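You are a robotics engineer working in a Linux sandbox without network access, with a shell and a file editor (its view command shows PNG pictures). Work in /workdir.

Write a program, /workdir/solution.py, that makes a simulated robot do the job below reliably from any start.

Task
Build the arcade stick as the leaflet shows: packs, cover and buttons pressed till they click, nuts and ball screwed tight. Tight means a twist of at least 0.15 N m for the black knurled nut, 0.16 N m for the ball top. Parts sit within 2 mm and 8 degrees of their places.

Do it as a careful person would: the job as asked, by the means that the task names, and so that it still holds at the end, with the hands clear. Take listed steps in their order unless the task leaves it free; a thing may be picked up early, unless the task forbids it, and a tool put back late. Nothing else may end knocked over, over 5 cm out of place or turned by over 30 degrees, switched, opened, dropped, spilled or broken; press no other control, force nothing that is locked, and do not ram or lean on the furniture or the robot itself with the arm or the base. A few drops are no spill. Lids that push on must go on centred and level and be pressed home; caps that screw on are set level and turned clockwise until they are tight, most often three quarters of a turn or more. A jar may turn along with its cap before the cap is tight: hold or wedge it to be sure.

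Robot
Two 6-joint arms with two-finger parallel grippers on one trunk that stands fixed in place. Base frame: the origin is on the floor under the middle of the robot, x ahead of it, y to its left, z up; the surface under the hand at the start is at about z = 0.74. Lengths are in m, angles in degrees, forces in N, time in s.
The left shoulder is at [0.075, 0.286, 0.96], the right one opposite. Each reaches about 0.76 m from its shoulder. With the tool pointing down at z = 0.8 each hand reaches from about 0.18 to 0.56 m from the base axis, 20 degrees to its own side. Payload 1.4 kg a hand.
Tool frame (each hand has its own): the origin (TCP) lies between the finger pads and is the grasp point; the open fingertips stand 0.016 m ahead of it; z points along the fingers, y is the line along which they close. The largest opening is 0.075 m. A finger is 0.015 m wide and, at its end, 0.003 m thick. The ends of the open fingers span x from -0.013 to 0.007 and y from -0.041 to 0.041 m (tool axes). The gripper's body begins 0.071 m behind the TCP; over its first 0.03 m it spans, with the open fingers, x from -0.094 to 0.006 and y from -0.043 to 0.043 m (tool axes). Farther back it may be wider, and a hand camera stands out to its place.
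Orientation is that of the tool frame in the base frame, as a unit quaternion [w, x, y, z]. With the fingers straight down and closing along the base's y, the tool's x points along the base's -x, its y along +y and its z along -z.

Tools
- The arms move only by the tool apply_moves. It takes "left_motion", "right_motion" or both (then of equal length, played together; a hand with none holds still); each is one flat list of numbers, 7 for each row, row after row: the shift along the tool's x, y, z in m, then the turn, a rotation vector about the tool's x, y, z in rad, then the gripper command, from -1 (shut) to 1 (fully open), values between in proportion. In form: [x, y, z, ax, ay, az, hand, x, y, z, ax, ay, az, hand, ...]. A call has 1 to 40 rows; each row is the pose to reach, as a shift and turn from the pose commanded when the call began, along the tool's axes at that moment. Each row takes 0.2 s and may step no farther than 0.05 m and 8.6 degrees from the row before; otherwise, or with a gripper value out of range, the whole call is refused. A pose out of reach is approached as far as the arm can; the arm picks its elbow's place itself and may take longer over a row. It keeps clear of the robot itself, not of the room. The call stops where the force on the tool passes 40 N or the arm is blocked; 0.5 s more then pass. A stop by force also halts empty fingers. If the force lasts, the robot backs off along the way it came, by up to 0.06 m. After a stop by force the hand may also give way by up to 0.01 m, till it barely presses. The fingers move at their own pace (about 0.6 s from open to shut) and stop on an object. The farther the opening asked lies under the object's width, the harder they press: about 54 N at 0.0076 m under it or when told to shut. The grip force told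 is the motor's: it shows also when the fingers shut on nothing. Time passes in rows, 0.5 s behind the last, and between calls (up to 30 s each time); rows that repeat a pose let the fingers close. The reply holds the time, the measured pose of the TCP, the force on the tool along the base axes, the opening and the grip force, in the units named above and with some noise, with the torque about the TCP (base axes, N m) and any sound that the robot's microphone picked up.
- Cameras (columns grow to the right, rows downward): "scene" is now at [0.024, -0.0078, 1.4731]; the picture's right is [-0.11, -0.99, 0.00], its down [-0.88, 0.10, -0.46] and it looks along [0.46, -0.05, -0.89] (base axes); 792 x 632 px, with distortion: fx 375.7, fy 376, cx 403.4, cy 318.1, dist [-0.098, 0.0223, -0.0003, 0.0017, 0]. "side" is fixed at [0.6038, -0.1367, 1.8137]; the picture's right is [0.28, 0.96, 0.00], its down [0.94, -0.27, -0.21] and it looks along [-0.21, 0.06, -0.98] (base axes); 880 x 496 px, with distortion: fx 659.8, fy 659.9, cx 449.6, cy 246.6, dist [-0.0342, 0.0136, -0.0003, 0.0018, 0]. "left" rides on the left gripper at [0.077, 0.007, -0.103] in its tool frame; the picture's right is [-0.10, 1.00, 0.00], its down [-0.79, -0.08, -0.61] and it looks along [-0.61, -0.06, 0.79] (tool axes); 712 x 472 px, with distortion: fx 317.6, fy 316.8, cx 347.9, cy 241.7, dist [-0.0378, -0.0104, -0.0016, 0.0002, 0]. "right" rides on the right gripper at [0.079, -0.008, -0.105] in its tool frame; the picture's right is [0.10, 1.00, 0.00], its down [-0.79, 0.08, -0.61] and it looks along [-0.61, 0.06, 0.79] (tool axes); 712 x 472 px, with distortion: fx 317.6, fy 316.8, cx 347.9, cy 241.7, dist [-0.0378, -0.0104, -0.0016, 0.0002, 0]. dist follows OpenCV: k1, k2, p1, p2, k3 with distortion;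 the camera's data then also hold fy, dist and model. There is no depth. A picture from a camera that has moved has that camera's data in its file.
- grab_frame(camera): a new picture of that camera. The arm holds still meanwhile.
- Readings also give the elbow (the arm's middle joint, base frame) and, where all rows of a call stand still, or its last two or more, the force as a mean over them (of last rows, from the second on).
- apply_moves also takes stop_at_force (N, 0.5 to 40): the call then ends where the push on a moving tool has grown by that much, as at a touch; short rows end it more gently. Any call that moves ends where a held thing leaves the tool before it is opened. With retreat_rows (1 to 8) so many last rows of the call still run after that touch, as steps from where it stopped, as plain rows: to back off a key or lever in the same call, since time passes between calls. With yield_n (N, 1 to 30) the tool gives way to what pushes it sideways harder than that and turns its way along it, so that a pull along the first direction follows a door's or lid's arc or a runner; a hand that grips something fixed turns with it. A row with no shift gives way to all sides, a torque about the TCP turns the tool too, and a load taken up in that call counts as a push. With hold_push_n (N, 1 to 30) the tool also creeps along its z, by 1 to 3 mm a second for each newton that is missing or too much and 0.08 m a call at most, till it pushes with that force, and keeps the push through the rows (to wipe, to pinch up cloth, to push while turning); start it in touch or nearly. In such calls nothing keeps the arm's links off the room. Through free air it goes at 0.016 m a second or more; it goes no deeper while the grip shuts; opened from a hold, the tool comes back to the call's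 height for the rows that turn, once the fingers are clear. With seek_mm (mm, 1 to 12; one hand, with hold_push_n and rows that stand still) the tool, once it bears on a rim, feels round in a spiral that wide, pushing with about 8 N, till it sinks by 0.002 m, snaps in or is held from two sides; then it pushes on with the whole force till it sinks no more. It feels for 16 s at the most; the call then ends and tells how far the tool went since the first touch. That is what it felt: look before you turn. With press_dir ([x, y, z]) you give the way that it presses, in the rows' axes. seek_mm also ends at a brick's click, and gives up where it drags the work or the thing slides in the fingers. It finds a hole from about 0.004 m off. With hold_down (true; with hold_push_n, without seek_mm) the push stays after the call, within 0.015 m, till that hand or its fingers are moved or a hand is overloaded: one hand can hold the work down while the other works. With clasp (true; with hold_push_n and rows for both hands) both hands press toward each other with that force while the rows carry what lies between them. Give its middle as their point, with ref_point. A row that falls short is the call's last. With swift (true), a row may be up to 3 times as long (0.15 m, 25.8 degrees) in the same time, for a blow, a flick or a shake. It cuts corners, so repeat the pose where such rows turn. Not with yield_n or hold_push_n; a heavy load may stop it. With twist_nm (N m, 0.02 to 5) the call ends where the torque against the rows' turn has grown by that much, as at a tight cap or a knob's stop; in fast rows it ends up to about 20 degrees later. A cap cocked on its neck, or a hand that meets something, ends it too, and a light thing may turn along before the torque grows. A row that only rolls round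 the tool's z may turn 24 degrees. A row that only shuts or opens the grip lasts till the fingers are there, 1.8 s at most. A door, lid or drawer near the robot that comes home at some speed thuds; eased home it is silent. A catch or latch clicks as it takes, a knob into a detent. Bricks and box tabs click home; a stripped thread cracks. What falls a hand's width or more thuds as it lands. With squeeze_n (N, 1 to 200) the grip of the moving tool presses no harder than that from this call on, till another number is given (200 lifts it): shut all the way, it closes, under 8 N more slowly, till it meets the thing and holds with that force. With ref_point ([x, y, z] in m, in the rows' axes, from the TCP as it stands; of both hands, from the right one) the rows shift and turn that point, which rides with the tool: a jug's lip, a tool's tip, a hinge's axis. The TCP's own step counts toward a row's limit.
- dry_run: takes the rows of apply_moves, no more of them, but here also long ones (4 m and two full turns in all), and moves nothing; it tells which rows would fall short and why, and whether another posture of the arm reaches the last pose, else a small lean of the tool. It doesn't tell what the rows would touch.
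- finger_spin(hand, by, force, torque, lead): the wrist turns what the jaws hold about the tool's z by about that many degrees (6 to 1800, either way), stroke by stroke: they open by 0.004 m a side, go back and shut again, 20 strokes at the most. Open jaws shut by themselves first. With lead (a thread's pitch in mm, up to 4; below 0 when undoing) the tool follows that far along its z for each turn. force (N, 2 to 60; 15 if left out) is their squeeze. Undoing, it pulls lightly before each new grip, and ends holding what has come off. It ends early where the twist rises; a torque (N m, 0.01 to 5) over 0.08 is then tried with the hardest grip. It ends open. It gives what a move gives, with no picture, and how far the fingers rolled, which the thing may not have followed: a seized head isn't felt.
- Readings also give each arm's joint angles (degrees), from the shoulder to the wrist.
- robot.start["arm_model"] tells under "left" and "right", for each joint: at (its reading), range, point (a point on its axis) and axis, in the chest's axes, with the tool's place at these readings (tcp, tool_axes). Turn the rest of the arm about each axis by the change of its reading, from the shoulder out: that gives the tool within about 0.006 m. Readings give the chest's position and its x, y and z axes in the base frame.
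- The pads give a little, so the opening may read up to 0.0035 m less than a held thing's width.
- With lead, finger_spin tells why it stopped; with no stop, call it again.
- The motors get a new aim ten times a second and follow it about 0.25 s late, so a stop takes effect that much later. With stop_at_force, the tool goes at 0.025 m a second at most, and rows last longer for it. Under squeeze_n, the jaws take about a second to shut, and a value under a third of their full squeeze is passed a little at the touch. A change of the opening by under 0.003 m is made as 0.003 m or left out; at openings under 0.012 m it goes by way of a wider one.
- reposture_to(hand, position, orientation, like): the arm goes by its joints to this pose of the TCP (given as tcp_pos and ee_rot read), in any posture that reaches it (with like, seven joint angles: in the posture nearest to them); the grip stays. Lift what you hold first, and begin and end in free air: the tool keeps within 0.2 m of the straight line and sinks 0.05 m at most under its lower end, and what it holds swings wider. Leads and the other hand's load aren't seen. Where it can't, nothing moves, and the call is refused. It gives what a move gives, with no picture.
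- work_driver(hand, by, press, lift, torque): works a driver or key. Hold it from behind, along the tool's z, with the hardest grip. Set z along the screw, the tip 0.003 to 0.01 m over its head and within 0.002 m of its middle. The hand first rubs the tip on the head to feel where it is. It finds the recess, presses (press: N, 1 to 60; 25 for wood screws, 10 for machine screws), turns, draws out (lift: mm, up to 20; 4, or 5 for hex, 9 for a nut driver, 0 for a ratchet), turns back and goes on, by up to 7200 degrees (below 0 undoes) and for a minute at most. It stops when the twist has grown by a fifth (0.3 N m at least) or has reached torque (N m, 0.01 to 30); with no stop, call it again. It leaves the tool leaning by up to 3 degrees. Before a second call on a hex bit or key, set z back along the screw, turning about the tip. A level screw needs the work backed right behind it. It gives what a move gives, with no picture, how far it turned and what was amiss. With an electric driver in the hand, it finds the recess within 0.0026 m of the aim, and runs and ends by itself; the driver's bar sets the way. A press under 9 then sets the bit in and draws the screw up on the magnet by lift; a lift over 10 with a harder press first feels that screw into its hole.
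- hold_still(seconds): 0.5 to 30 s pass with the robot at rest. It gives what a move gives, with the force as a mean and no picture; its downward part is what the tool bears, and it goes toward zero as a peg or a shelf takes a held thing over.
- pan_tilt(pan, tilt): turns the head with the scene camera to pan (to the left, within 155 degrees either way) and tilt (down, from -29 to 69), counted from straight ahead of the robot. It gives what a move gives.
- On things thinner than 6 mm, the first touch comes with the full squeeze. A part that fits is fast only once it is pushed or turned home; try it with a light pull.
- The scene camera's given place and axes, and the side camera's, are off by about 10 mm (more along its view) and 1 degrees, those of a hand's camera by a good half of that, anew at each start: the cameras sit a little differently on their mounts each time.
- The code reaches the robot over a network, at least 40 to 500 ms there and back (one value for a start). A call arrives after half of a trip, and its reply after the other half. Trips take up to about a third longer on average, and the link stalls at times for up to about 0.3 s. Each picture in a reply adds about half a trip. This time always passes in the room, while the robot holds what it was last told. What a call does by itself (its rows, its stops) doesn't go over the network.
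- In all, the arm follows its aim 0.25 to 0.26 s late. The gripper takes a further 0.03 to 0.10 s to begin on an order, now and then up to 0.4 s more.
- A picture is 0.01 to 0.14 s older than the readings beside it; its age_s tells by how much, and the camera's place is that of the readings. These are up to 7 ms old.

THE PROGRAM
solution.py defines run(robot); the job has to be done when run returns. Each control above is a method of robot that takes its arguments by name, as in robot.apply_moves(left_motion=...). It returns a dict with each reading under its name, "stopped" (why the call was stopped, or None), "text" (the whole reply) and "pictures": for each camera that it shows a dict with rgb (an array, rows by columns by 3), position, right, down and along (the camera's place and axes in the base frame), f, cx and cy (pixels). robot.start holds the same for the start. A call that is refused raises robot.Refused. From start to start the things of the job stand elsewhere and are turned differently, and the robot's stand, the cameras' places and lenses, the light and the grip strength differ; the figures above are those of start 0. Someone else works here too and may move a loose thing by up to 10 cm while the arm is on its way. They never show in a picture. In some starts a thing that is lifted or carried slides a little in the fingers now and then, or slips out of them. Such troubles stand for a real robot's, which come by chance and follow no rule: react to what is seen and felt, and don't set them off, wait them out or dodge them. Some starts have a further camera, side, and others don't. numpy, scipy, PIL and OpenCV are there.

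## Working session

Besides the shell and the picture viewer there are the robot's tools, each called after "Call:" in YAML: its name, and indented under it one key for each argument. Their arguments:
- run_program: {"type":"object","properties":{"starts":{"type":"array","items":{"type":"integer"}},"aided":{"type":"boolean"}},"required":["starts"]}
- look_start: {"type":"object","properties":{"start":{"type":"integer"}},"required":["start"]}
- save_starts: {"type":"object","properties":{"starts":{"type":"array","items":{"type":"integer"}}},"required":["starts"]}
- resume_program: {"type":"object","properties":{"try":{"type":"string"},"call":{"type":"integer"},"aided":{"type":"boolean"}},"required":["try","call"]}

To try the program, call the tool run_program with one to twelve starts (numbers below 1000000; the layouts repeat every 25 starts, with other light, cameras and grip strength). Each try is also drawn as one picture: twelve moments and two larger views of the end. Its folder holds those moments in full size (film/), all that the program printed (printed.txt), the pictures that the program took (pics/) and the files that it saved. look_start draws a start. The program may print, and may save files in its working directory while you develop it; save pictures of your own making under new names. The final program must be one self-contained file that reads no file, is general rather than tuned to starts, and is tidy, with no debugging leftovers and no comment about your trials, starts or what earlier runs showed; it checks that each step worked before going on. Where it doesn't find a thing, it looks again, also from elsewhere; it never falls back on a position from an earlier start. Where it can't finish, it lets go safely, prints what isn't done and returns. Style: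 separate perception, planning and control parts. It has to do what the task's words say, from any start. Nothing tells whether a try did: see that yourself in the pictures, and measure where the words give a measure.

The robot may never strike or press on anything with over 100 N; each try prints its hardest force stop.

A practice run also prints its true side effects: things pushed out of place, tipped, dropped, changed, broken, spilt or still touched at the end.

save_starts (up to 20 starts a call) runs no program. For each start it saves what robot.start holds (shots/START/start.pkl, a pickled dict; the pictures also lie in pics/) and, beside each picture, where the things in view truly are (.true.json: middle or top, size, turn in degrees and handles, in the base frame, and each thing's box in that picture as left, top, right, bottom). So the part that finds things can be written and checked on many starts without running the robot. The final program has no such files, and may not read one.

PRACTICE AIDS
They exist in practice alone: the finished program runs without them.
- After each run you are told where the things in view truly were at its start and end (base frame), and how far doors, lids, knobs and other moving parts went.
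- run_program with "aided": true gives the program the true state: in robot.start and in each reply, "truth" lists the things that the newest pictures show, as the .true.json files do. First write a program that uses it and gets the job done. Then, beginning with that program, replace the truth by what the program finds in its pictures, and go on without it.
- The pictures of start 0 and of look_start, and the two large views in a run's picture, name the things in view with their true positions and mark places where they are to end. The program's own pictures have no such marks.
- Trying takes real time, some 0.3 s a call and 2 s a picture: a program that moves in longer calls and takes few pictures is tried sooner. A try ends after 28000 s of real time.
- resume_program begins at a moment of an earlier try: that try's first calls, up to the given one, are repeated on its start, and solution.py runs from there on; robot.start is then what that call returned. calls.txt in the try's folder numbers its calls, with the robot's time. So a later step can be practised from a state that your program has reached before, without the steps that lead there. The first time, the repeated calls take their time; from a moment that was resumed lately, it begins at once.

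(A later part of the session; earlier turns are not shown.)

```bash
cd /workdir; for s in 1010 1060 1023; do echo "#### $s"; grep -E "=====|GOT|GAVE UP|dropping|TRUTH|take |rough|at grasp|gripped|MISHAP|identify" runs/025_start$s/say.txt | cut -c1-230; done
```

```text
#### 1010
31 54s ===== LEDGE
33 58s identify knurled nut -> knurled nut views 1 rivals 2 score 1.04 tilt 42 slant 16 [ 1.47 -0.19  2.18] [222.2   33.46 749.18]
35 64s identify knurled nut -> knurled nut views 2 rivals 0 score 0.92 tilt 42 slant 38 [ 0.12 -0.27 -0.09] [222.33  33.19 749.09]
35 64s   TRUTH [([0.232, -0.072, 0.755], -93.0, 0), ([0.212, 0.037, 0.749], 129.0, 43)]
35 64s rough left [-60.39 -13.05   4.29   1.23   0.59] 5.135275192009724
35 64s rough right [-59.04 -12.54   9.     0.36   3.28] 6.98713396548975
36 71s take knurled nut left cost 5.1 lean 14 width 0.024 rough True
39 76s identify knurled nut -> knurled nut views 3 rivals 0 score 0.95 tilt 42 slant 19 [-0.91 -1.97  0.07] [221.41  31.22 749.16]
40 83s at grasp [-0.13 -0.29  5.16 -0.01 -0.32  0.06]
42 87s at grasp [ 0.54 -0.88  5.07 -0.07 -0.29  0.04]
44 91s at grasp [ 0.45 -0.79  4.96  0.02 -0.38  0.1 ]
45 92s MISHAP something is in the way of the left hand 
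49 96s identify knurled nut -> knurled nut views 1 rivals 1 score 0.75 tilt 42 slant 24 [-0.79  1.72  0.12] [220.63  32.94 749.28]
52 106s identify knurled nut -> knurled nut views 2 rivals 0 score 0.74 tilt 42 slant 32 [0.53 0.87 0.17] [221.16  33.81 749.45]
52 106s   TRUTH [([0.232, -0.072, 0.755], -93.0, 0), ([0.212, 0.037, 0.749], 129.0, 43)]
52 106s rough left [-59.19 -14.07   4.57   1.39   2.4 ] 9.759610129858324
52 106s rough right [-57.39 -14.33   5.33   0.23   0.34] 7.2669470600070225
52 106s take knurled nut right cost 7.3 lean 15 width 0.024 rough True
55 115s identify knurled nut -> knurled nut views 3 rivals 0 score 0.97 tilt 42 slant 15 [-0.99 -1.43 -0.12] [220.16  32.38 749.33]
56 121s at grasp [ 2.19 -0.18  5.95  0.02 -0.26 -0.42]
58 125s at grasp [ 2.36 -0.34  5.07 -0.03 -0.68 -0.16]
60 129s at grasp [ 1.79  0.25  5.05 -0.05 -0.68 -0.2 ]
61 130s MISHAP something is in the way of the right hand 
65 135s identify knurled nut -> knurled nut views 1 rivals 4 score 1.05 tilt 42 slant 16 [ 0.74  1.1  -0.18] [220.9   33.47 749.15]
67 141s identify knurled nut -> knurled nut views 2 rivals 0 score 1.01 tilt 42 slant 38 [-0.02 -0.61 -0.48] [220.88  32.86 748.67]
67 141s   TRUTH [([0.232, -0.072, 0.755], -93.0, 0), ([0.212, 0.037, 0.749], 129.0, 43)]
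67 141s rough left [-57.06 -13.47   4.33   0.64  -1.97] 9.939593821831576
67 141s rough right [-60.69 -11.6    8.62   0.15   3.31] 11.372356036713294
68 148s take knurled nut left cost 9.9 lean 15 width 0.024 rough True
71 154s identify knurled nut -> knurled nut views 3 rivals 0 score 0.85 tilt 42 slant 16 [ 0.44 -0.17  0.32] [221.33  32.69 748.99]
72 160s at grasp [-0.47 -0.21  0.74 -0.26  0.4  -0.17]
73 162s gripped 0.0222 12.2 0.024
82 185s identify knurled nut -> knurled nut views 1 rivals 0 score 1.52 tilt 0 slant 24 [-0.24  5.91 -2.1 ] [255.63  70.2  755.  ]
82 185s   TRUTH [([0.232, -0.072, 0.755], -93.0, 0), ([0.246, 0.076, 0.755], -108.0, 0)]
82 185s take knurled nut left cost 0.0 lean 0 width 0.022 rough False
85 191s identify knurled nut -> knurled nut views 2 rivals 0 score 1.01 tilt 0 slant 28 [-0.2   0.07 -0.01] [255.43  70.27 755.  ]
86 197s at grasp [-0.6  -0.17  0.52 -0.15  0.01 -0.17]
87 199s gripped 0.0206 54.0 0.022
89 200s GOT knurled nut
89 200s   TRUTH [([0.232, -0.072, 0.755], -93.0, 0), ([0.247, 0.074, 0.791], -108.0, 0)]
94 210s ===== DROP lever unit
96 213s identify lever unit -> lever unit views 1 rivals 0 score 2.10 tilt 0 slant 24 [2.59 0.86 0.11] [493.78 233.56 782.61]
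96 213s identify encoder -> encoder views 1 rivals 0 score 1.40 tilt 0 slant 30 [-1.28 -0.86 -0.  ] [404.6  198.01 757.  ]
96 213s identify knurled nut -> dust washer views 1 rivals 8 score 0.19 tilt 0 slant 15 [ 5.53  5.48 -8.22] [457.79 254.34 749.  ]
98 218s identify lever unit -> lever unit views 2 rivals 0 score 1.32 tilt 0 slant 32 [0.29 0.84 0.6 ] [494.07 234.4  783.21]
98 218s identify ball top -> ball top views 1 rivals 0 score 1.59 tilt 1 slant 38 [1.39 0.12 0.01] [382.09 262.5  765.11]
98 218s   TRUTH [([0.48, 0.245, 0.782], 37.0, 0)]
98 218s take lever unit left cost 0.0 lean 0 width 0.009000000000000001 rough False
101 223s identify lever unit -> lever unit views 1 rivals 0 score 2.24 tilt 1 slant 25 [-25.41  17.32   0.1 ] [468.66 251.72 783.31]
101 223s take lever unit left cost 2.5 lean 1 width 0.009000000000000001 rough False
104 228s identify lever unit -> lever unit views 2 rivals 0 score 1.72 tilt 0 slant 27 [ 0.55  0.01 -0.33] [469.21 251.73 782.97]
104 228s identify battery pack -> battery pack views 1 rivals 0 score 1.54 tilt 11 slant 39 [-3.81 -0.89  5.98] [408.13 333.87 754.98]
105 235s at grasp [ 2.14  0.82  1.53  0.05 -0.61 -0.05]
107 239s at grasp [ 0.37 -0.03  1.75 -0.18 -0.11 -0.06]
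109 243s at grasp [ 0.14 -0.22  1.13 -0.02 -0.31 -0.19]
110 244s gripped 0.008 53.9 0.009000000000000001
112 245s GOT lever unit
112 245s   TRUTH [([0.456, 0.262, 0.814], 31.0, 0)]
113 250s dropping at tilt 55 [0.48 0.16 0.84]
119 259s identify lever unit -> lever unit views 1 rivals 0 score 1.36 tilt 1 slant 32 [ 2.47  1.63 -0.16] [512.76 181.4  782.34]
121 262s identify lever unit -> lever unit views 2 rivals 0 score 1.98 tilt 0 slant 32 [-1.24 -0.29  0.74] [511.52 181.11 783.08]
121 262s   TRUTH [([0.499, 0.192, 0.782], 28.0, 0)]
121 262s take lever unit left cost 0.0 lean 0 width 0.009000000000000001 rough False
124 266s identify lever unit -> lever unit views 3 rivals 0 score 2.35 tilt 0 slant 27 [ 0.02 -0.3  -0.18] [511.55 180.82 782.9 ]
125 272s at grasp [-0.6   0.07  0.1  -0.16  0.11  0.15]
126 273s gripped 0.008 53.6 0.009000000000000001
128 275s GOT lever unit
128 275s   TRUTH [([0.5, 0.192, 0.811], 28.0, 0)]
133 287s ===== DROP bay cover
135 289s identify bay cover -> bay cover views 1 rivals 0 score 1.08 tilt 2 slant 24 [-0.6   0.79  0.22] [253.62 243.92 755.22]
138 298s identify bay cover -> bay cover views 2 rivals 0 score 0.93 tilt 1 slant 40 [ 0.8  -0.29 -0.93] [254.42 243.63 754.29]
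138 298s   TRUTH [([0.24, 0.249, 0.755], -107.0, 0)]
139 305s take bay cover left cost 1.6 lean 14 width 0.042 rough False
142 309s identify bay cover -> bay cover views 3 rivals 0 score 1.03 tilt 0 slant 9 [-1.34  0.93  0.97] [253.09 244.57 755.26]
142 309s identify dust washer -> dust washer views 1 rivals 0 score 1.17 tilt 1 slant 35 [3.49 1.28 0.38] [347.85 208.32 758.08]
143 315s at grasp [ 0.86  0.91 -1.51  0.07 -0.16 -0.08]
145 319s at grasp [ 0.03 -0.35  0.1  -0.02 -0.08 -0.01]
146 320s gripped 0.0408 53.8 0.042
148 322s GOT bay cover
148 322s   TRUTH [([0.241, 0.249, 0.791], -107.0, 0)]
150 333s dropping at tilt 107 [ 0.49 -0.33  0.86]
157 349s identify bay cover -> bay cover views 1 rivals 0 score 0.90 tilt 39 slant 25 [-1.04  0.88 11.75] [ 456.32 -292.95  766.75]
157 349s identify red button -> red button views 1 rivals 0 score 1.37 tilt 0 slant 33 [-1.78  1.92 -0.  ] [ 416.32 -247.3   762.5 ]
157 349s identify red button -> red button views 1 rivals 0 score 1.65 tilt 85 slant 38 [-3.    1.8  -0.08] [ 557.79 -313.26  755.74]
157 349s identify yellow button -> yellow button views 1 rivals 0 score 1.44 tilt 1 slant 16 [-3.38 -1.77  0.1 ] [ 407.39 -315.52  762.6 ]
157 349s identify orange button -> orange button views 1 rivals 0 score 1.58 tilt 0 slant 35 [-2.73  1.88  0.09] [ 481.86 -256.76  762.59]
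159 356s identify bay cover -> bay cover views 2 rivals 0 score 1.10 tilt 40 slant 33 [ 0.7  -0.35  0.2 ] [ 457.02 -293.3   766.95]
159 356s   TRUTH [([0.455, -0.283, 0.767], -15.0, 40)]
159 356s rough left [ 49.31 -16.67 -18.36  -3.82   2.88] inf
159 356s rough right [-18.89   7.42 -20.     7.     1.62] 2.6137730901122422
159 356s take bay cover right cost 2.6 lean 22 width 0.046 rough True
162 368s identify bay cover -> bay cover views 3 rivals 0 score 1.00 tilt 40 slant 36 [-0.98  0.41 -0.34] [ 456.04 -292.89  766.6 ]
162 368s identify white button -> white button views 1 rivals 0 score 1.36 tilt 0 slant 44 [-8.03  6.93  1.73] [ 467.43 -397.45  762.56]
163 380s at grasp [ 0.13  0.12  0.04  0.14 -0.29  0.09]
164 382s gripped 0.0413 0.7 0.046
165 383s MISHAP the fingers missed the bay cover 
169 387s identify bay cover -> bay cover views 1 rivals 3 score 1.35 tilt 155 slant 24 [-2.35 -1.91  4.94] [ 453.69 -294.8   771.54]
171 393s identify bay cover -> bay cover views 2 rivals 0 score 1.01 tilt 39 slant 31 [ 0.77  1.39 -5.07] [ 454.46 -293.4   766.47]
171 393s   TRUTH [([0.454, -0.284, 0.767], -14.0, 39)]
171 393s rough left [-1.36 55.74 16.71  1.81  0.08] 11.47558601194725
171 393s rough right [-12.16  -9.22 -20.     6.82   2.13] 2.5155663356373923
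171 393s take bay cover right cost 2.5 lean 22 width 0.046 rough True
174 404s identify bay cover -> bay cover views 3 rivals 0 score 1.06 tilt 39 slant 25 [ 0.43 -0.46 -0.13] [ 454.89 -293.87  766.34]
174 404s identify green button -> green button views 1 rivals 0 score 1.49 tilt 0 slant 25 [-1.36  2.2   0.42] [ 411.29 -399.83  762.92]
175 416s at grasp [-0.12 -1.33  0.65  0.18 -0.05 -0.02]
176 418s gripped 0.0392 1.2 0.046
177 419s MISHAP the fingers missed the bay cover 
181 423s identify bay cover -> bay cover views 1 rivals 0 score 1.00 tilt 37 slant 25 [-0.16 -1.17 -0.99] [ 454.73 -295.04  765.35]
183 429s identify bay cover -> bay cover views 2 rivals 0 score 1.05 tilt 37 slant 33 [-0.77 -0.22  0.56] [ 453.96 -295.25  765.91]
183 429s   TRUTH [([0.454, -0.285, 0.766], -14.0, 37)]
183 429s rough left [ 1.45 55.32 18.78  1.64  1.28] 12.108409036491839
183 429s rough right [-20.52  17.44 -20.     7.     1.3 ] 2.463355270245227
183 429s take bay cover right cost 2.5 lean 26 width 0.045 rough True
186 437s identify bay cover -> bay cover views 3 rivals 0 score 1.00 tilt 37 slant 43 [ 0.51  0.08 -0.03] [ 454.47 -295.17  765.88]
187 447s at grasp [-1.21 -0.74  0.78 -0.06 -0.11  0.21]
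188 449s gripped 0.0397 0.0 0.045
189 450s MISHAP the fingers missed the bay cover 
193 454s identify bay cover -> bay cover views 1 rivals 0 score 1.04 tilt 37 slant 32 [ 0.23  0.04 -0.66] [ 454.7  -295.13  765.22]
195 459s identify bay cover -> bay cover views 2 rivals 0 score 1.01 tilt 37 slant 31 [-0.1   0.31  0.44] [ 454.6  -294.82  765.66]
195 459s   TRUTH [([0.454, -0.285, 0.766], -14.0, 37)]
195 459s rough left [-1.42 52.96 17.1   0.38 -0.25] 12.399989770319781
195 459s rough right [-23.98  28.13 -19.17   6.49   1.49] 3.327236344392756
195 459s take bay cover right cost 3.3 lean 34 width 0.045 rough True
198 468s identify bay cover -> bay cover views 3 rivals 0 score 1.11 tilt 37 slant 50 [-0.   -0.27 -0.33] [ 454.6  -295.09  765.33]
199 478s at grasp [-0.83 -0.26  1.14  0.01 -0.04  0.38]
200 480s gripped 0.0389 0.1 0.045
201 481s MISHAP the fingers missed the bay cover 
201 481s GAVE UP get
#### 1060
31 55s ===== LEDGE
33 59s identify knurled nut -> knurled nut views 1 rivals 0 score 1.19 tilt 42 slant 16 [0.67 1.54 2.02] [211.17  25.13 749.02]
36 69s identify knurled nut -> dust washer views 1 rivals 4 score 0.54 tilt 29 slant 39 [-1.19  5.59 -1.11] [209.98  30.72 747.91]
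39 79s identify knurled nut -> knurled nut views 1 rivals 0 score 1.12 tilt 42 slant 39 [-1.3   0.3   0.34] [209.87  25.43 749.36]
41 83s identify knurled nut -> knurled nut views 2 rivals 0 score 1.21 tilt 42 slant 38 [ 1.48 -2.23 -0.21] [211.35  23.2  749.14]
41 83s   TRUTH [([0.232, -0.072, 0.755], -93.0, 0), ([0.212, 0.037, 0.749], 129.0, 43)]
41 83s rough left [-57.75 -13.78   4.46   1.08   0.29] 5.42459831181778
41 83s rough right [ 54.6  -13.55  -3.1   -2.63   0.77] 14.895571412007046
42 90s take knurled nut left cost 5.4 lean 15 width 0.024 rough True
45 95s identify knurled nut -> knurled nut views 3 rivals 0 score 0.92 tilt 39 slant 15 [ 0.23  0.49 -0.11] [211.58  23.69 749.04]
46 102s at grasp [-1.15 -0.41  6.42  0.12 -0.04  0.07]
48 106s at grasp [ 0.23  0.08  5.95  0.02 -0.14  0.12]
50 110s at grasp [ 0.23  0.56  5.94  0.02 -0.13  0.04]
51 111s MISHAP something is in the way of the left hand 
55 116s identify knurled nut -> knurled nut views 1 rivals 3 score 0.94 tilt 42 slant 17 [-0.09 -1.12  0.17] [211.49  22.57 749.21]
58 126s identify knurled nut -> knurled nut views 2 rivals 1 score 0.85 tilt 42 slant 32 [-0.67  2.65  0.16] [210.83  25.22 749.37]
61 136s identify knurled nut -> knurled nut views 3 rivals 0 score 0.79 tilt 42 slant 47 [ 1.28 -0.97  0.44] [212.1   24.25 749.81]
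61 136s   TRUTH [([0.232, -0.072, 0.755], -93.0, 0), ([0.212, 0.037, 0.749], 129.0, 43)]
61 136s rough left [-53.2  -14.44   3.74   1.87   0.04] 7.942290954113995
61 136s rough right [-58.06 -12.48   9.45   0.99   3.86] 6.361627899543201
62 144s take knurled nut right cost 6.4 lean 16 width 0.024 rough True
65 150s identify knurled nut -> knurled nut views 4 rivals 0 score 1.04 tilt 42 slant 14 [0.57 0.75 0.22] [212.67  25.   750.03]
66 157s at grasp [ 1.24  1.37  5.51  0.23 -0.48 -0.17]
68 161s at grasp [ 1.15  1.37  5.62  0.24 -0.36 -0.25]
70 165s at grasp [ 1.14  1.69  5.91  0.43 -0.3  -0.09]
71 166s MISHAP something is in the way of the right hand 
75 170s identify knurled nut -> knurled nut views 1 rivals 1 score 1.14 tilt 42 slant 16 [-1.09  0.07 -0.96] [211.58  25.08 749.07]
78 180s identify knurled nut -> dust washer views 1 rivals 1 score 0.58 tilt 54 slant 39 [0.05 8.58 5.22] [211.63  33.65 754.29]
81 191s identify knurled nut -> knurled nut views 1 rivals 0 score 1.14 tilt 42 slant 39 [-0.39 -0.03  0.28] [211.19  25.05 749.35]
83 195s identify knurled nut -> knurled nut views 2 rivals 0 score 1.25 tilt 42 slant 38 [ 0.05 -1.95 -0.07] [211.24  23.1  749.28]
83 195s   TRUTH [([0.232, -0.072, 0.755], -93.0, 0), ([0.212, 0.037, 0.749], 129.0, 43)]
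83 195s rough left [-56.85 -13.24   5.38   1.18   0.3 ] 9.215226529466857
83 195s rough right [ 52.27 -16.1   -0.3   -2.36  -0.43] 14.053741066070364
84 203s take knurled nut left cost 9.2 lean 14 width 0.024 rough True
87 208s identify knurled nut -> knurled nut views 3 rivals 0 score 0.86 tilt 42 slant 15 [-0.3   0.77  0.07] [210.94  23.87 749.36]
88 215s at grasp [-0.64 -0.39  4.83  0.04 -0.21  0.02]
90 219s at grasp [ 0.46 -0.6   4.23 -0.04 -0.46  0.1 ]
92 223s at grasp [ 1.35 -1.11  4.03 -0.15 -0.43  0.21]
93 224s MISHAP something is in the way of the left hand 
97 229s identify knurled nut -> knurled nut views 1 rivals 3 score 0.92 tilt 42 slant 17 [-0.26 -1.01 -0.15] [210.68  22.86 749.2 ]
100 240s identify knurled nut -> knurled nut views 2 rivals 0 score 0.74 tilt 42 slant 32 [0.76 2.26 0.39] [211.44  25.11 749.59]
100 240s   TRUTH [([0.232, -0.072, 0.755], -93.0, 0), ([0.212, 0.037, 0.749], 129.0, 43)]
100 240s rough left [ 60.   -33.32   1.81  -0.34   2.53] 9.606024061925215
100 240s rough right [ 52.57 -14.72  -2.46  -1.19  -0.85] 10.664369020712186
101 249s take knurled nut left cost 9.6 lean 34 width 0.023 rough True
104 254s identify knurled nut -> knurled nut views 3 rivals 0 score 1.26 tilt 42 slant 3 [-0.32 -1.54 -0.09] [211.11  23.57 749.5 ]
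104 254s identify knurled nut -> knurled nut views 1 rivals 0 score 1.31 tilt 0 slant 34 [ 0.88 -0.95  0.06] [229.96 -85.81 755.06]
105 262s at grasp [-0.   -0.77  0.01 -0.21 -0.14 -0.08]
106 264s gripped 0.0157 0.0 0.023
107 265s MISHAP the fingers missed the knurled nut 
< truncated lines 181-232 >
...  768.22]
175 465s identify bay cover -> bay cover views 3 rivals 0 score 1.25 tilt 135 slant 32 [-0.13 -0.11 -0.11] [ 447.88 -274.72  768.11]
175 465s   TRUTH [([0.452, -0.259, 0.768], -90.0, 135)]
175 465s rough left [ 49.31 -16.67 -18.36  -3.82   2.88] inf
175 465s rough right [-79.59 -32.81 -20.     4.66   2.3 ] 5.4408124604712205
175 465s take bay cover right cost 5.4 lean 38 width 0.044 rough True
178 476s identify bay cover -> bay cover views 4 rivals 0 score 1.62 tilt 135 slant 18 [ 0.44 -0.99  0.02] [ 448.32 -275.71  768.13]
179 487s at grasp [ 0.38 -0.94 -0.06 -0.11 -0.18 -0.01]
180 488s gripped 0.0392 0.1 0.044
181 490s MISHAP the fingers missed the bay cover 
181 490s GAVE UP get
183 492s ===== DROP lever unit
186 498s identify lever unit -> lever unit views 1 rivals 0 score 1.82 tilt 1 slant 26 [5.46 1.41 0.03] [482.79 228.38 782.53]
188 501s identify lever unit -> lever unit views 2 rivals 0 score 1.72 tilt 0 slant 31 [-1.08 -0.7   0.61] [481.71 227.68 783.15]
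188 501s identify ball top -> ball top views 1 rivals 0 score 1.58 tilt 1 slant 39 [ 1.25  0.52 -0.05] [369.91 255.94 765.05]
188 501s identify encoder -> encoder views 1 rivals 0 score 1.32 tilt 0 slant 42 [-1.26 -1.88 -0.03] [393.31 191.18 756.97]
188 501s   TRUTH [([0.48, 0.245, 0.782], 37.0, 0)]
188 501s take lever unit left cost 0.0 lean 0 width 0.009000000000000001 rough False
191 505s identify lever unit -> lever unit views 3 rivals 0 score 2.01 tilt 0 slant 25 [ 0.51 -0.17 -0.38] [482.23 227.51 782.77]
192 510s at grasp [ 0.52 -0.39  0.8   0.06 -0.19 -0.18]
193 512s gripped 0.0081 53.7 0.009000000000000001
195 513s GOT lever unit
195 513s   TRUTH [([0.48, 0.245, 0.813], 37.0, 0)]
196 518s dropping at tilt 53 [0.46 0.15 0.86]
205 536s identify lever unit -> lever unit views 1 rivals 2 score 0.40 tilt 153 slant 19 [-32.    27.04  42.89] [234.36 -82.62 819.14]
205 536s identify blue button -> blue button views 1 rivals 0 score 1.65 tilt 1 slant 26 [-0.45  0.7   0.03] [ 247.16 -168.76  762.53]
208 548s identify lever unit -> lever unit views 1 rivals 2 score 0.57 tilt 146 slant 32 [ 1.   -0.07  3.02] [ 267.37 -109.73  779.27]
211 560s identify lever unit -> lever unit views 1 rivals 0 score 0.37 tilt 8 slant 49 [-17.37  24.92  16.9 ] [248.99 -84.75 793.15]
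216 575s identify lever unit -> lever unit views 1 rivals 2 score 0.34 tilt 76 slant 30 [-17.36   3.48  -0.28] [562.05 209.15 767.97]
218 582s identify lever unit -> lever unit views 1 rivals 1 score 0.28 tilt 75 slant 30 [-16.98   1.23   0.07] [562.43 206.9  768.32]
220 588s identify lever unit -> lever unit views 1 rivals 2 score 0.60 tilt 112 slant 15 [ -9.96 -21.46  15.35] [569.45 184.21 783.59]
224 598s identify lever unit -> lever unit views 1 rivals 3 score 0.20 tilt 1 slant 46 [21.51 -1.28  6.06] [605.88  98.52 774.31]
226 606s identify lever unit -> lever unit views 1 rivals 0 score 0.44 tilt 88 slant 15 [ -3.01 -19.56 -31.71] [581.37  80.25 736.53]
229 619s identify lever unit -> lever unit views 1 rivals 0 score 0.73 tilt 147 slant 50 [  2.3   -9.85 -14.43] [586.68  89.96 753.82]
237 637s identify lever unit -> lever unit views 1 rivals 2 score 0.29 tilt 0 slant 61 [ 29.1  -30.64  14.47] [ 659.54 -270.54  774.53]
239 642s identify lever unit -> lever unit views 1 rivals 1 score 0.34 tilt 1 slant 60 [ 28.11 -33.1   14.39] [ 658.56 -272.99  774.44]
241 649s identify lever unit -> lever unit views 1 rivals 0 score 0.26 tilt 121 slant 38 [-2.43 12.58  0.06] [ 628.02 -227.32  760.11]
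256 682s identify lever unit -> lever unit views 1 rivals 2 score 0.36 tilt 120 slant 21 [-12.76 -12.73   6.45] [462.08 104.84 782.75]
258 688s identify lever unit -> lever unit views 1 rivals 0 score 0.50 tilt 144 slant 32 [-7.93  1.23 -8.79] [466.91 118.8  767.5 ]
258 688s identify shaft sleeve -> shaft sleeve views 1 rivals 0 score 0.95 tilt 0 slant 41 [-3.7  -1.16  0.08] [376.49 122.83 762.58]
260 694s identify lever unit -> lever unit views 1 rivals 0 score 1.30 tilt 32 slant 46 [-9.21 17.66 11.5 ] [465.63 135.23 787.79]
263 706s identify lever unit -> lever unit views 2 rivals 0 score 0.62 tilt 32 slant 46 [ 0.35 -0.58 -0.65] [465.98 134.66 787.14]
#### 1023
31 53s ===== LEDGE
33 56s identify knurled nut -> dust washer views 1 rivals 2 score 0.70 tilt 56 slant 39 [ -4.12 -11.42   7.63] [206.08 184.42 754.63]
36 66s identify knurled nut -> knurled nut views 1 rivals 0 score 1.23 tilt 42 slant 24 [ 1.63 -0.81  2.13] [211.82 195.02 749.13]
36 66s identify white button -> white button views 1 rivals 0 score 1.18 tilt 1 slant 45 [-2.67 -1.46 -0.05] [259.59 118.59 762.45]
36 66s identify knurled nut -> knurled nut views 1 rivals 0 score 1.23 tilt 0 slant 37 [0.01 0.78 0.06] [254.8  163.73 755.06]
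38 74s identify knurled nut -> knurled nut views 2 rivals 0 score 1.30 tilt 42 slant 24 [0.12 0.25 0.21] [211.95 195.27 749.34]
38 74s identify ball top -> ball top views 1 rivals 0 score 1.54 tilt 2 slant 46 [-0.38 -0.11 -0.26] [236.64 268.87 764.84]
38 74s   TRUTH [([0.26, 0.17, 0.755], -90.0, 0), ([0.217, 0.202, 0.75], -48.0, 46)]
38 74s rough left [ 52.31 -14.32  -4.05   1.02   2.31] 6.6315404361213375
38 74s rough right [ 49.31 -16.67 -18.36  -3.82   2.88] inf
38 74s take knurled nut left cost 6.6 lean 15 width 0.023 rough True
41 80s identify knurled nut -> knurled nut views 3 rivals 0 score 1.25 tilt 42 slant 16 [-0.5  -0.22  0.05] [211.44 195.05 749.39]
42 86s at grasp [-0.23 -0.55  6.41 -0.35  0.1  -0.07]
44 90s at grasp [ 0.27 -0.27  6.51 -0.34  0.16 -0.08]
46 95s at grasp [-0.02 -0.82  6.21 -0.3   0.01 -0.23]
47 96s MISHAP something is in the way of the left hand 
51 102s identify knurled nut -> knurled nut views 1 rivals 0 score 1.35 tilt 42 slant 24 [ 0.31  0.28 -0.34] [211.75 195.33 749.05]
54 112s identify knurled nut -> knurled nut views 2 rivals 0 score 0.59 tilt 42 slant 39 [ 0.68  0.37 -0.22] [212.43 195.7  748.83]
54 112s   TRUTH [([0.26, 0.17, 0.755], -90.0, 0), ([0.217, 0.202, 0.75], -48.0, 46)]
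54 112s rough left [ 52.95 -13.19  -4.77   1.6    4.  ] 10.828135017137082
54 112s rough right [ 49.31 -16.67 -18.36  -3.82   2.88] inf
55 121s take knurled nut left cost 10.8 lean 17 width 0.023 rough True
58 125s identify knurled nut -> knurled nut views 3 rivals 0 score 1.28 tilt 42 slant 12 [-1.31 -0.57  0.36] [211.12 195.13 749.19]
59 131s at grasp [-0.03 -1.29 11.22 -0.32  0.39 -0.22]
59 131s MISHAP something is in the way of the left hand 
63 136s identify knurled nut -> knurled nut views 1 rivals 0 score 1.30 tilt 42 slant 24 [ 0.41  0.14 -0.04] [211.53 195.27 749.15]
66 147s identify knurled nut -> knurled nut views 2 rivals 0 score 0.56 tilt 42 slant 39 [ 1.68 -0.15 -0.12] [213.21 195.12 749.03]
66 147s   TRUTH [([0.26, 0.17, 0.755], -90.0, 0), ([0.217, 0.202, 0.75], -48.0, 46)]
66 147s rough left [ 68.97 -23.48  -2.41   0.68   4.  ] 9.566764673422814
66 147s rough right [ 49.31 -16.67 -18.36  -3.82   2.88] inf
67 156s take knurled nut left cost 9.6 lean 15 width 0.022 rough True
70 160s identify knurled nut -> knurled nut views 3 rivals 0 score 1.06 tilt 42 slant 16 [-2.18  0.02  0.12] [211.03 195.14 749.14]
71 166s at grasp [-1.09  0.22  0.39  0.07  0.13 -0.31]
72 168s gripped 0.0146 5.2 0.022
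73 170s MISHAP the fingers missed the knurled nut 
78 176s identify knurled nut -> knurled nut views 1 rivals 0 score 1.14 tilt 42 slant 16 [-0.08  2.52  0.09] [210.96 197.66 749.23]
81 188s identify knurled nut -> knurled nut views 2 rivals 0 score 0.79 tilt 42 slant 39 [ 0.68  0.27 -0.47] [211.63 197.93 748.77]
81 188s   TRUTH [([0.26, 0.17, 0.755], -90.0, 0), ([0.216, 0.204, 0.749], -27.0, 43)]
81 188s rough left [ 71.04 -20.37  -4.97  -0.16   3.68] 10.568392851238269
81 188s rough right [ 49.31 -16.67 -18.36  -3.82   2.88] inf
82 197s take knurled nut left cost 10.6 lean 24 width 0.023 rough True
85 202s identify knurled nut -> knurled nut views 3 rivals 0 score 1.22 tilt 42 slant 6 [-1.21 -0.22  0.12] [210.42 197.72 748.88]
86 208s at grasp [-1.32 -0.04  1.14 -0.04  0.31 -0.03]
87 210s gripped 0.0185 0.1 0.023
88 211s MISHAP the fingers missed the knurled nut 
88 211s GAVE UP get
90 214s ===== DROP lever unit
92 217s identify lever unit -> lever unit views 1 rivals 0 score 1.75 tilt 0 slant 31 [-0.59 -1.5  -0.42] [439.93 318.85 782.08]
92 217s identify battery pack -> battery pack views 1 rivals 0 score 1.58 tilt 0 slant 42 [-4.    1.82 -0.08] [479.29 390.43 756.92]
92 217s identify encoder -> encoder views 1 rivals 0 score 1.71 tilt 1 slant 37 [-1.83 -1.64  0.06] [391.6  413.64 757.06]
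92 217s   TRUTH [([0.445, 0.325, 0.782], -90.0, 0)]
92 217s take lever unit left cost 0.0 lean 0 width 0.009000000000000001 rough False
95 222s identify lever unit -> lever unit views 2 rivals 0 score 1.88 tilt 1 slant 27 [ 0.15 -0.21  0.3 ] [440.08 318.64 782.39]
96 227s at grasp [-1.33  1.03 -0.34 -0.    0.16  0.21]
97 229s gripped 0.0081 51.9 0.009000000000000001
99 230s GOT lever unit
99 230s   TRUTH [([0.445, 0.325, 0.813], -90.0, 0)]
100 236s dropping at tilt 74 [ 0.44 -0.13  0.86]
107 252s identify lever unit -> lever unit views 1 rivals 1 score 0.29 tilt 75 slant 27 [ 6.16  8.43 -0.05] [347.99 -94.08 776.2 ]
107 252s identify red button -> red button views 1 rivals 0 score 1.72 tilt 0 slant 13 [-1.49  1.14 -0.05] [ 351.88 -147.31  762.45]
107 252s identify blue button -> blue button views 1 rivals 0 score 1.71 tilt 0 slant 31 [-0.01  0.4   0.08] [ 255.37 -109.82  762.58]
107 252s identify white button -> white button views 1 rivals 0 score 1.88 tilt 0 slant 26 [-2.9   0.95 -0.12] [320.1  -95.57 762.38]
110 267s identify lever unit -> lever unit views 1 rivals 1 score 0.43 tilt 117 slant 27 [  3.     6.33 -30.11] [344.83 -96.18 746.14]
110 267s identify yellow button -> yellow button views 1 rivals 0 score 1.65 tilt 0 slant 47 [-0.62  0.6   0.09] [ 323.34 -202.72  762.59]
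113 280s identify lever unit -> lever unit views 1 rivals 2 score 0.40 tilt 139 slant 44 [-29.65  10.69  55.18] [312.18 -91.81 831.42]
118 296s identify lever unit -> lever unit views 1 rivals 2 score 0.43 tilt 159 slant 18 [-20.19   4.9  -19.35] [245.6   13.95 756.9 ]
118 296s identify green button -> green button views 1 rivals 0 score 1.56 tilt 1 slant 27 [-1.23 -1.19 -0.04] [260.04  59.09 762.46]
118 296s identify yellow button -> yellow button views 1 rivals 0 score 1.72 tilt 1 slant 23 [-1.28  0.08 -0.22] [260.96 -49.39 762.28]
121 309s identify lever unit -> lever unit views 1 rivals 0 score 0.77 tilt 144 slant 32 [  1.57 -18.99  12.61] [267.36  -9.94 788.86]
124 322s identify lever unit -> lever unit views 1 rivals 2 score 0.23 tilt 122 slant 47 [-35.7  -55.41 -20.83] [231.66 -65.35 768.02]
127 337s identify lever unit -> lever unit views 1 rivals 2 score 0.39 tilt 142 slant 48 [ -8.11  88.08 -37.42] [259.25  78.14 751.44]
134 357s identify lever unit -> lever unit views 1 rivals 3 score 0.36 tilt 98 slant 27 [ 18.07 -37.67   3.15] [542.25 346.08 763.2 ]
136 364s identify lever unit -> lever unit views 1 rivals 1 score 0.35 tilt 77 slant 25 [-12.94   7.13 -27.77] [511.24 390.88 732.28]
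138 371s identify lever unit -> lever unit views 1 rivals 2 score 0.20 tilt 50 slant 47 [-16.92  -8.42  16.53] [507.26 375.33 776.58]
143 389s identify lever unit -> lever unit views 1 rivals 0 score 0.81 tilt 132 slant 34 [-19.73  47.02  -3.64] [ 576.31 -135.55  764.6 ]
145 396s identify lever unit -> lever unit views 1 rivals 0 score 1.15 tilt 1 slant 38 [-18.95  -0.05   9.71] [ 557.36 -135.6   774.31]
145 396s identify red button -> red button views 1 rivals 0 score 1.84 tilt 85 slant 38 [  5.91 -16.97   1.32] [ 543.25 -190.87  755.82]
145 396s identify orange button -> orange button views 1 rivals 0 score 1.79 tilt 0 slant 43 [-7.55  6.72  8.35] [ 515.92 -235.56  762.85]
147 402s identify lever unit -> lever unit views 2 rivals 0 score 2.24 tilt 1 slant 23 [ 0.62  1.14 -0.05] [ 557.98 -134.47  774.26]
147 402s   TRUTH [([0.561, -0.13, 0.774], -108.0, 0)]
147 402s take lever unit right cost 2.0 lean 30 width 0.009000000000000001 rough False
150 407s identify lever unit -> lever unit views 3 rivals 0 score 0.93 tilt 0 slant 47 [-1.57 -0.72 -0.01] [ 556.41 -135.19  774.25]
151 413s at grasp [-0.14 -0.2  -0.    0.05 -0.04 -0.01]
152 414s gripped 0.0081 52.1 0.009000000000000001
154 416s GOT lever unit
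154 416s   TRUTH [([0.555, -0.131, 0.801], -108.0, 1)]
159 428s ===== DROP bay cover
162 433s identify bay cover -> bay cover views 1 rivals 0 score 1.18 tilt 1 slant 24 [ 0.31  0.17 -0.54] [265.02 382.95 754.46]
162 433s identify dust washer -> dust washer views 1 rivals 0 score 1.05 tilt 0 slant 34 [1.46 2.49 0.08] [330.4  358.16 757.78]
164 437s identify bay cover -> bay cover views 2 rivals 0 score 0.96 tilt 0 slant 32 [-1.25  0.61  0.47] [263.77 383.56 754.93]
164 437s   TRUTH [([0.27, 0.39, 0.755], -90.0, 0)]
164 437s take bay cover left cost 0.1 lean 0 width 0.042 rough False
167 442s identify bay cover -> bay cover views 3 rivals 0 score 0.98 tilt 0 slant 26 [ 1.26 -0.6   0.22] [265.03 382.96 755.15]
168 447s at grasp [ 0.13  1.55 -0.34  0.12 -0.17 -0.06]
169 448s gripped 0.0409 51.8 0.042
171 450s GOT bay cover
171 450s   TRUTH [([0.272, 0.391, 0.791], -90.0, 1)]
172 457s dropping at tilt 84 [ 0.47 -0.17  0.86]
182 480s identify bay cover -> bay cover views 1 rivals 1 score 0.88 tilt 179 slant 23 [-1.96 -1.43 -0.07] [ 409.38 -137.82  754.93]
182 480s identify blue button -> blue button views 1 rivals 0 score 1.86 tilt 0 slant 40 [-2.38  1.75  0.14] [ 432.31 -242.74  762.64]
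184 484s identify bay cover -> bay cover views 2 rivals 0 score 1.19 tilt 178 slant 32 [ 3.27 -1.38  0.83] [ 412.65 -139.2   755.76]
187 494s identify bay cover -> bay cover views 3 rivals 0 score 1.36 tilt 180 slant 46 [-1.04  2.1  -1.15] [ 411.61 -137.1   754.61]
187 494s   TRUTH [([0.416, -0.131, 0.755], -50.0, 180)]
188 502s take bay cover right cost 18.7 lean 30 width 0.042 rough False
191 507s identify bay cover -> bay cover views 4 rivals 0 score 1.31 tilt 179 slant 51 [-1.01  0.16  0.88] [ 410.6  -136.94  755.49]
192 512s at grasp [ 0.89  1.99  0.06  0.24 -0.24  0.26]
193 514s gripped 0.0403 52.5 0.042
202 533s identify bay cover -> bay cover views 1 rivals 1 score 0.97 tilt 90 slant 25 [0.19 0.49 0.27] [373.62 -88.72 808.  ]
205 544s identify bay cover -> bay cover views 2 rivals 2 score 1.16 tilt 90 slant 32 [ 0.16 -0.56  0.33] [373.78 -89.28 808.34]
208 556s identify bay cover -> bay cover views 3 rivals 3 score 1.07 tilt 90 slant 39 [-0.65  0.32  0.04] [373.13 -88.96 808.38]
211 570s identify bay cover -> bay cover views 4 rivals 0 score 1.22 tilt 90 slant 46 [ 0.36 -0.47 -0.19] [373.49 -89.43 808.19]
211 570s   TRUTH [([0.378, -0.083, 0.808], 119.0, 90)]
211 570s take bay cover left cost 4.1 lean 45 width 0.042 rough False
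214 579s identify bay cover -> bay cover views 4 rivals 0 score 0.86 tilt 90 slant 63 [ 0.05 -0.64  0.4 ] [373.54 -90.07 808.59]
215 589s at grasp [ 0.92  0.37  1.   -0.18 -0.18 -0.03]
216 591s gripped 0.0409 52.0 0.042
218 593s GOT bay cover
218 593s   TRUTH [([0.378, -0.083, 0.843], 42.0, 90)]
```

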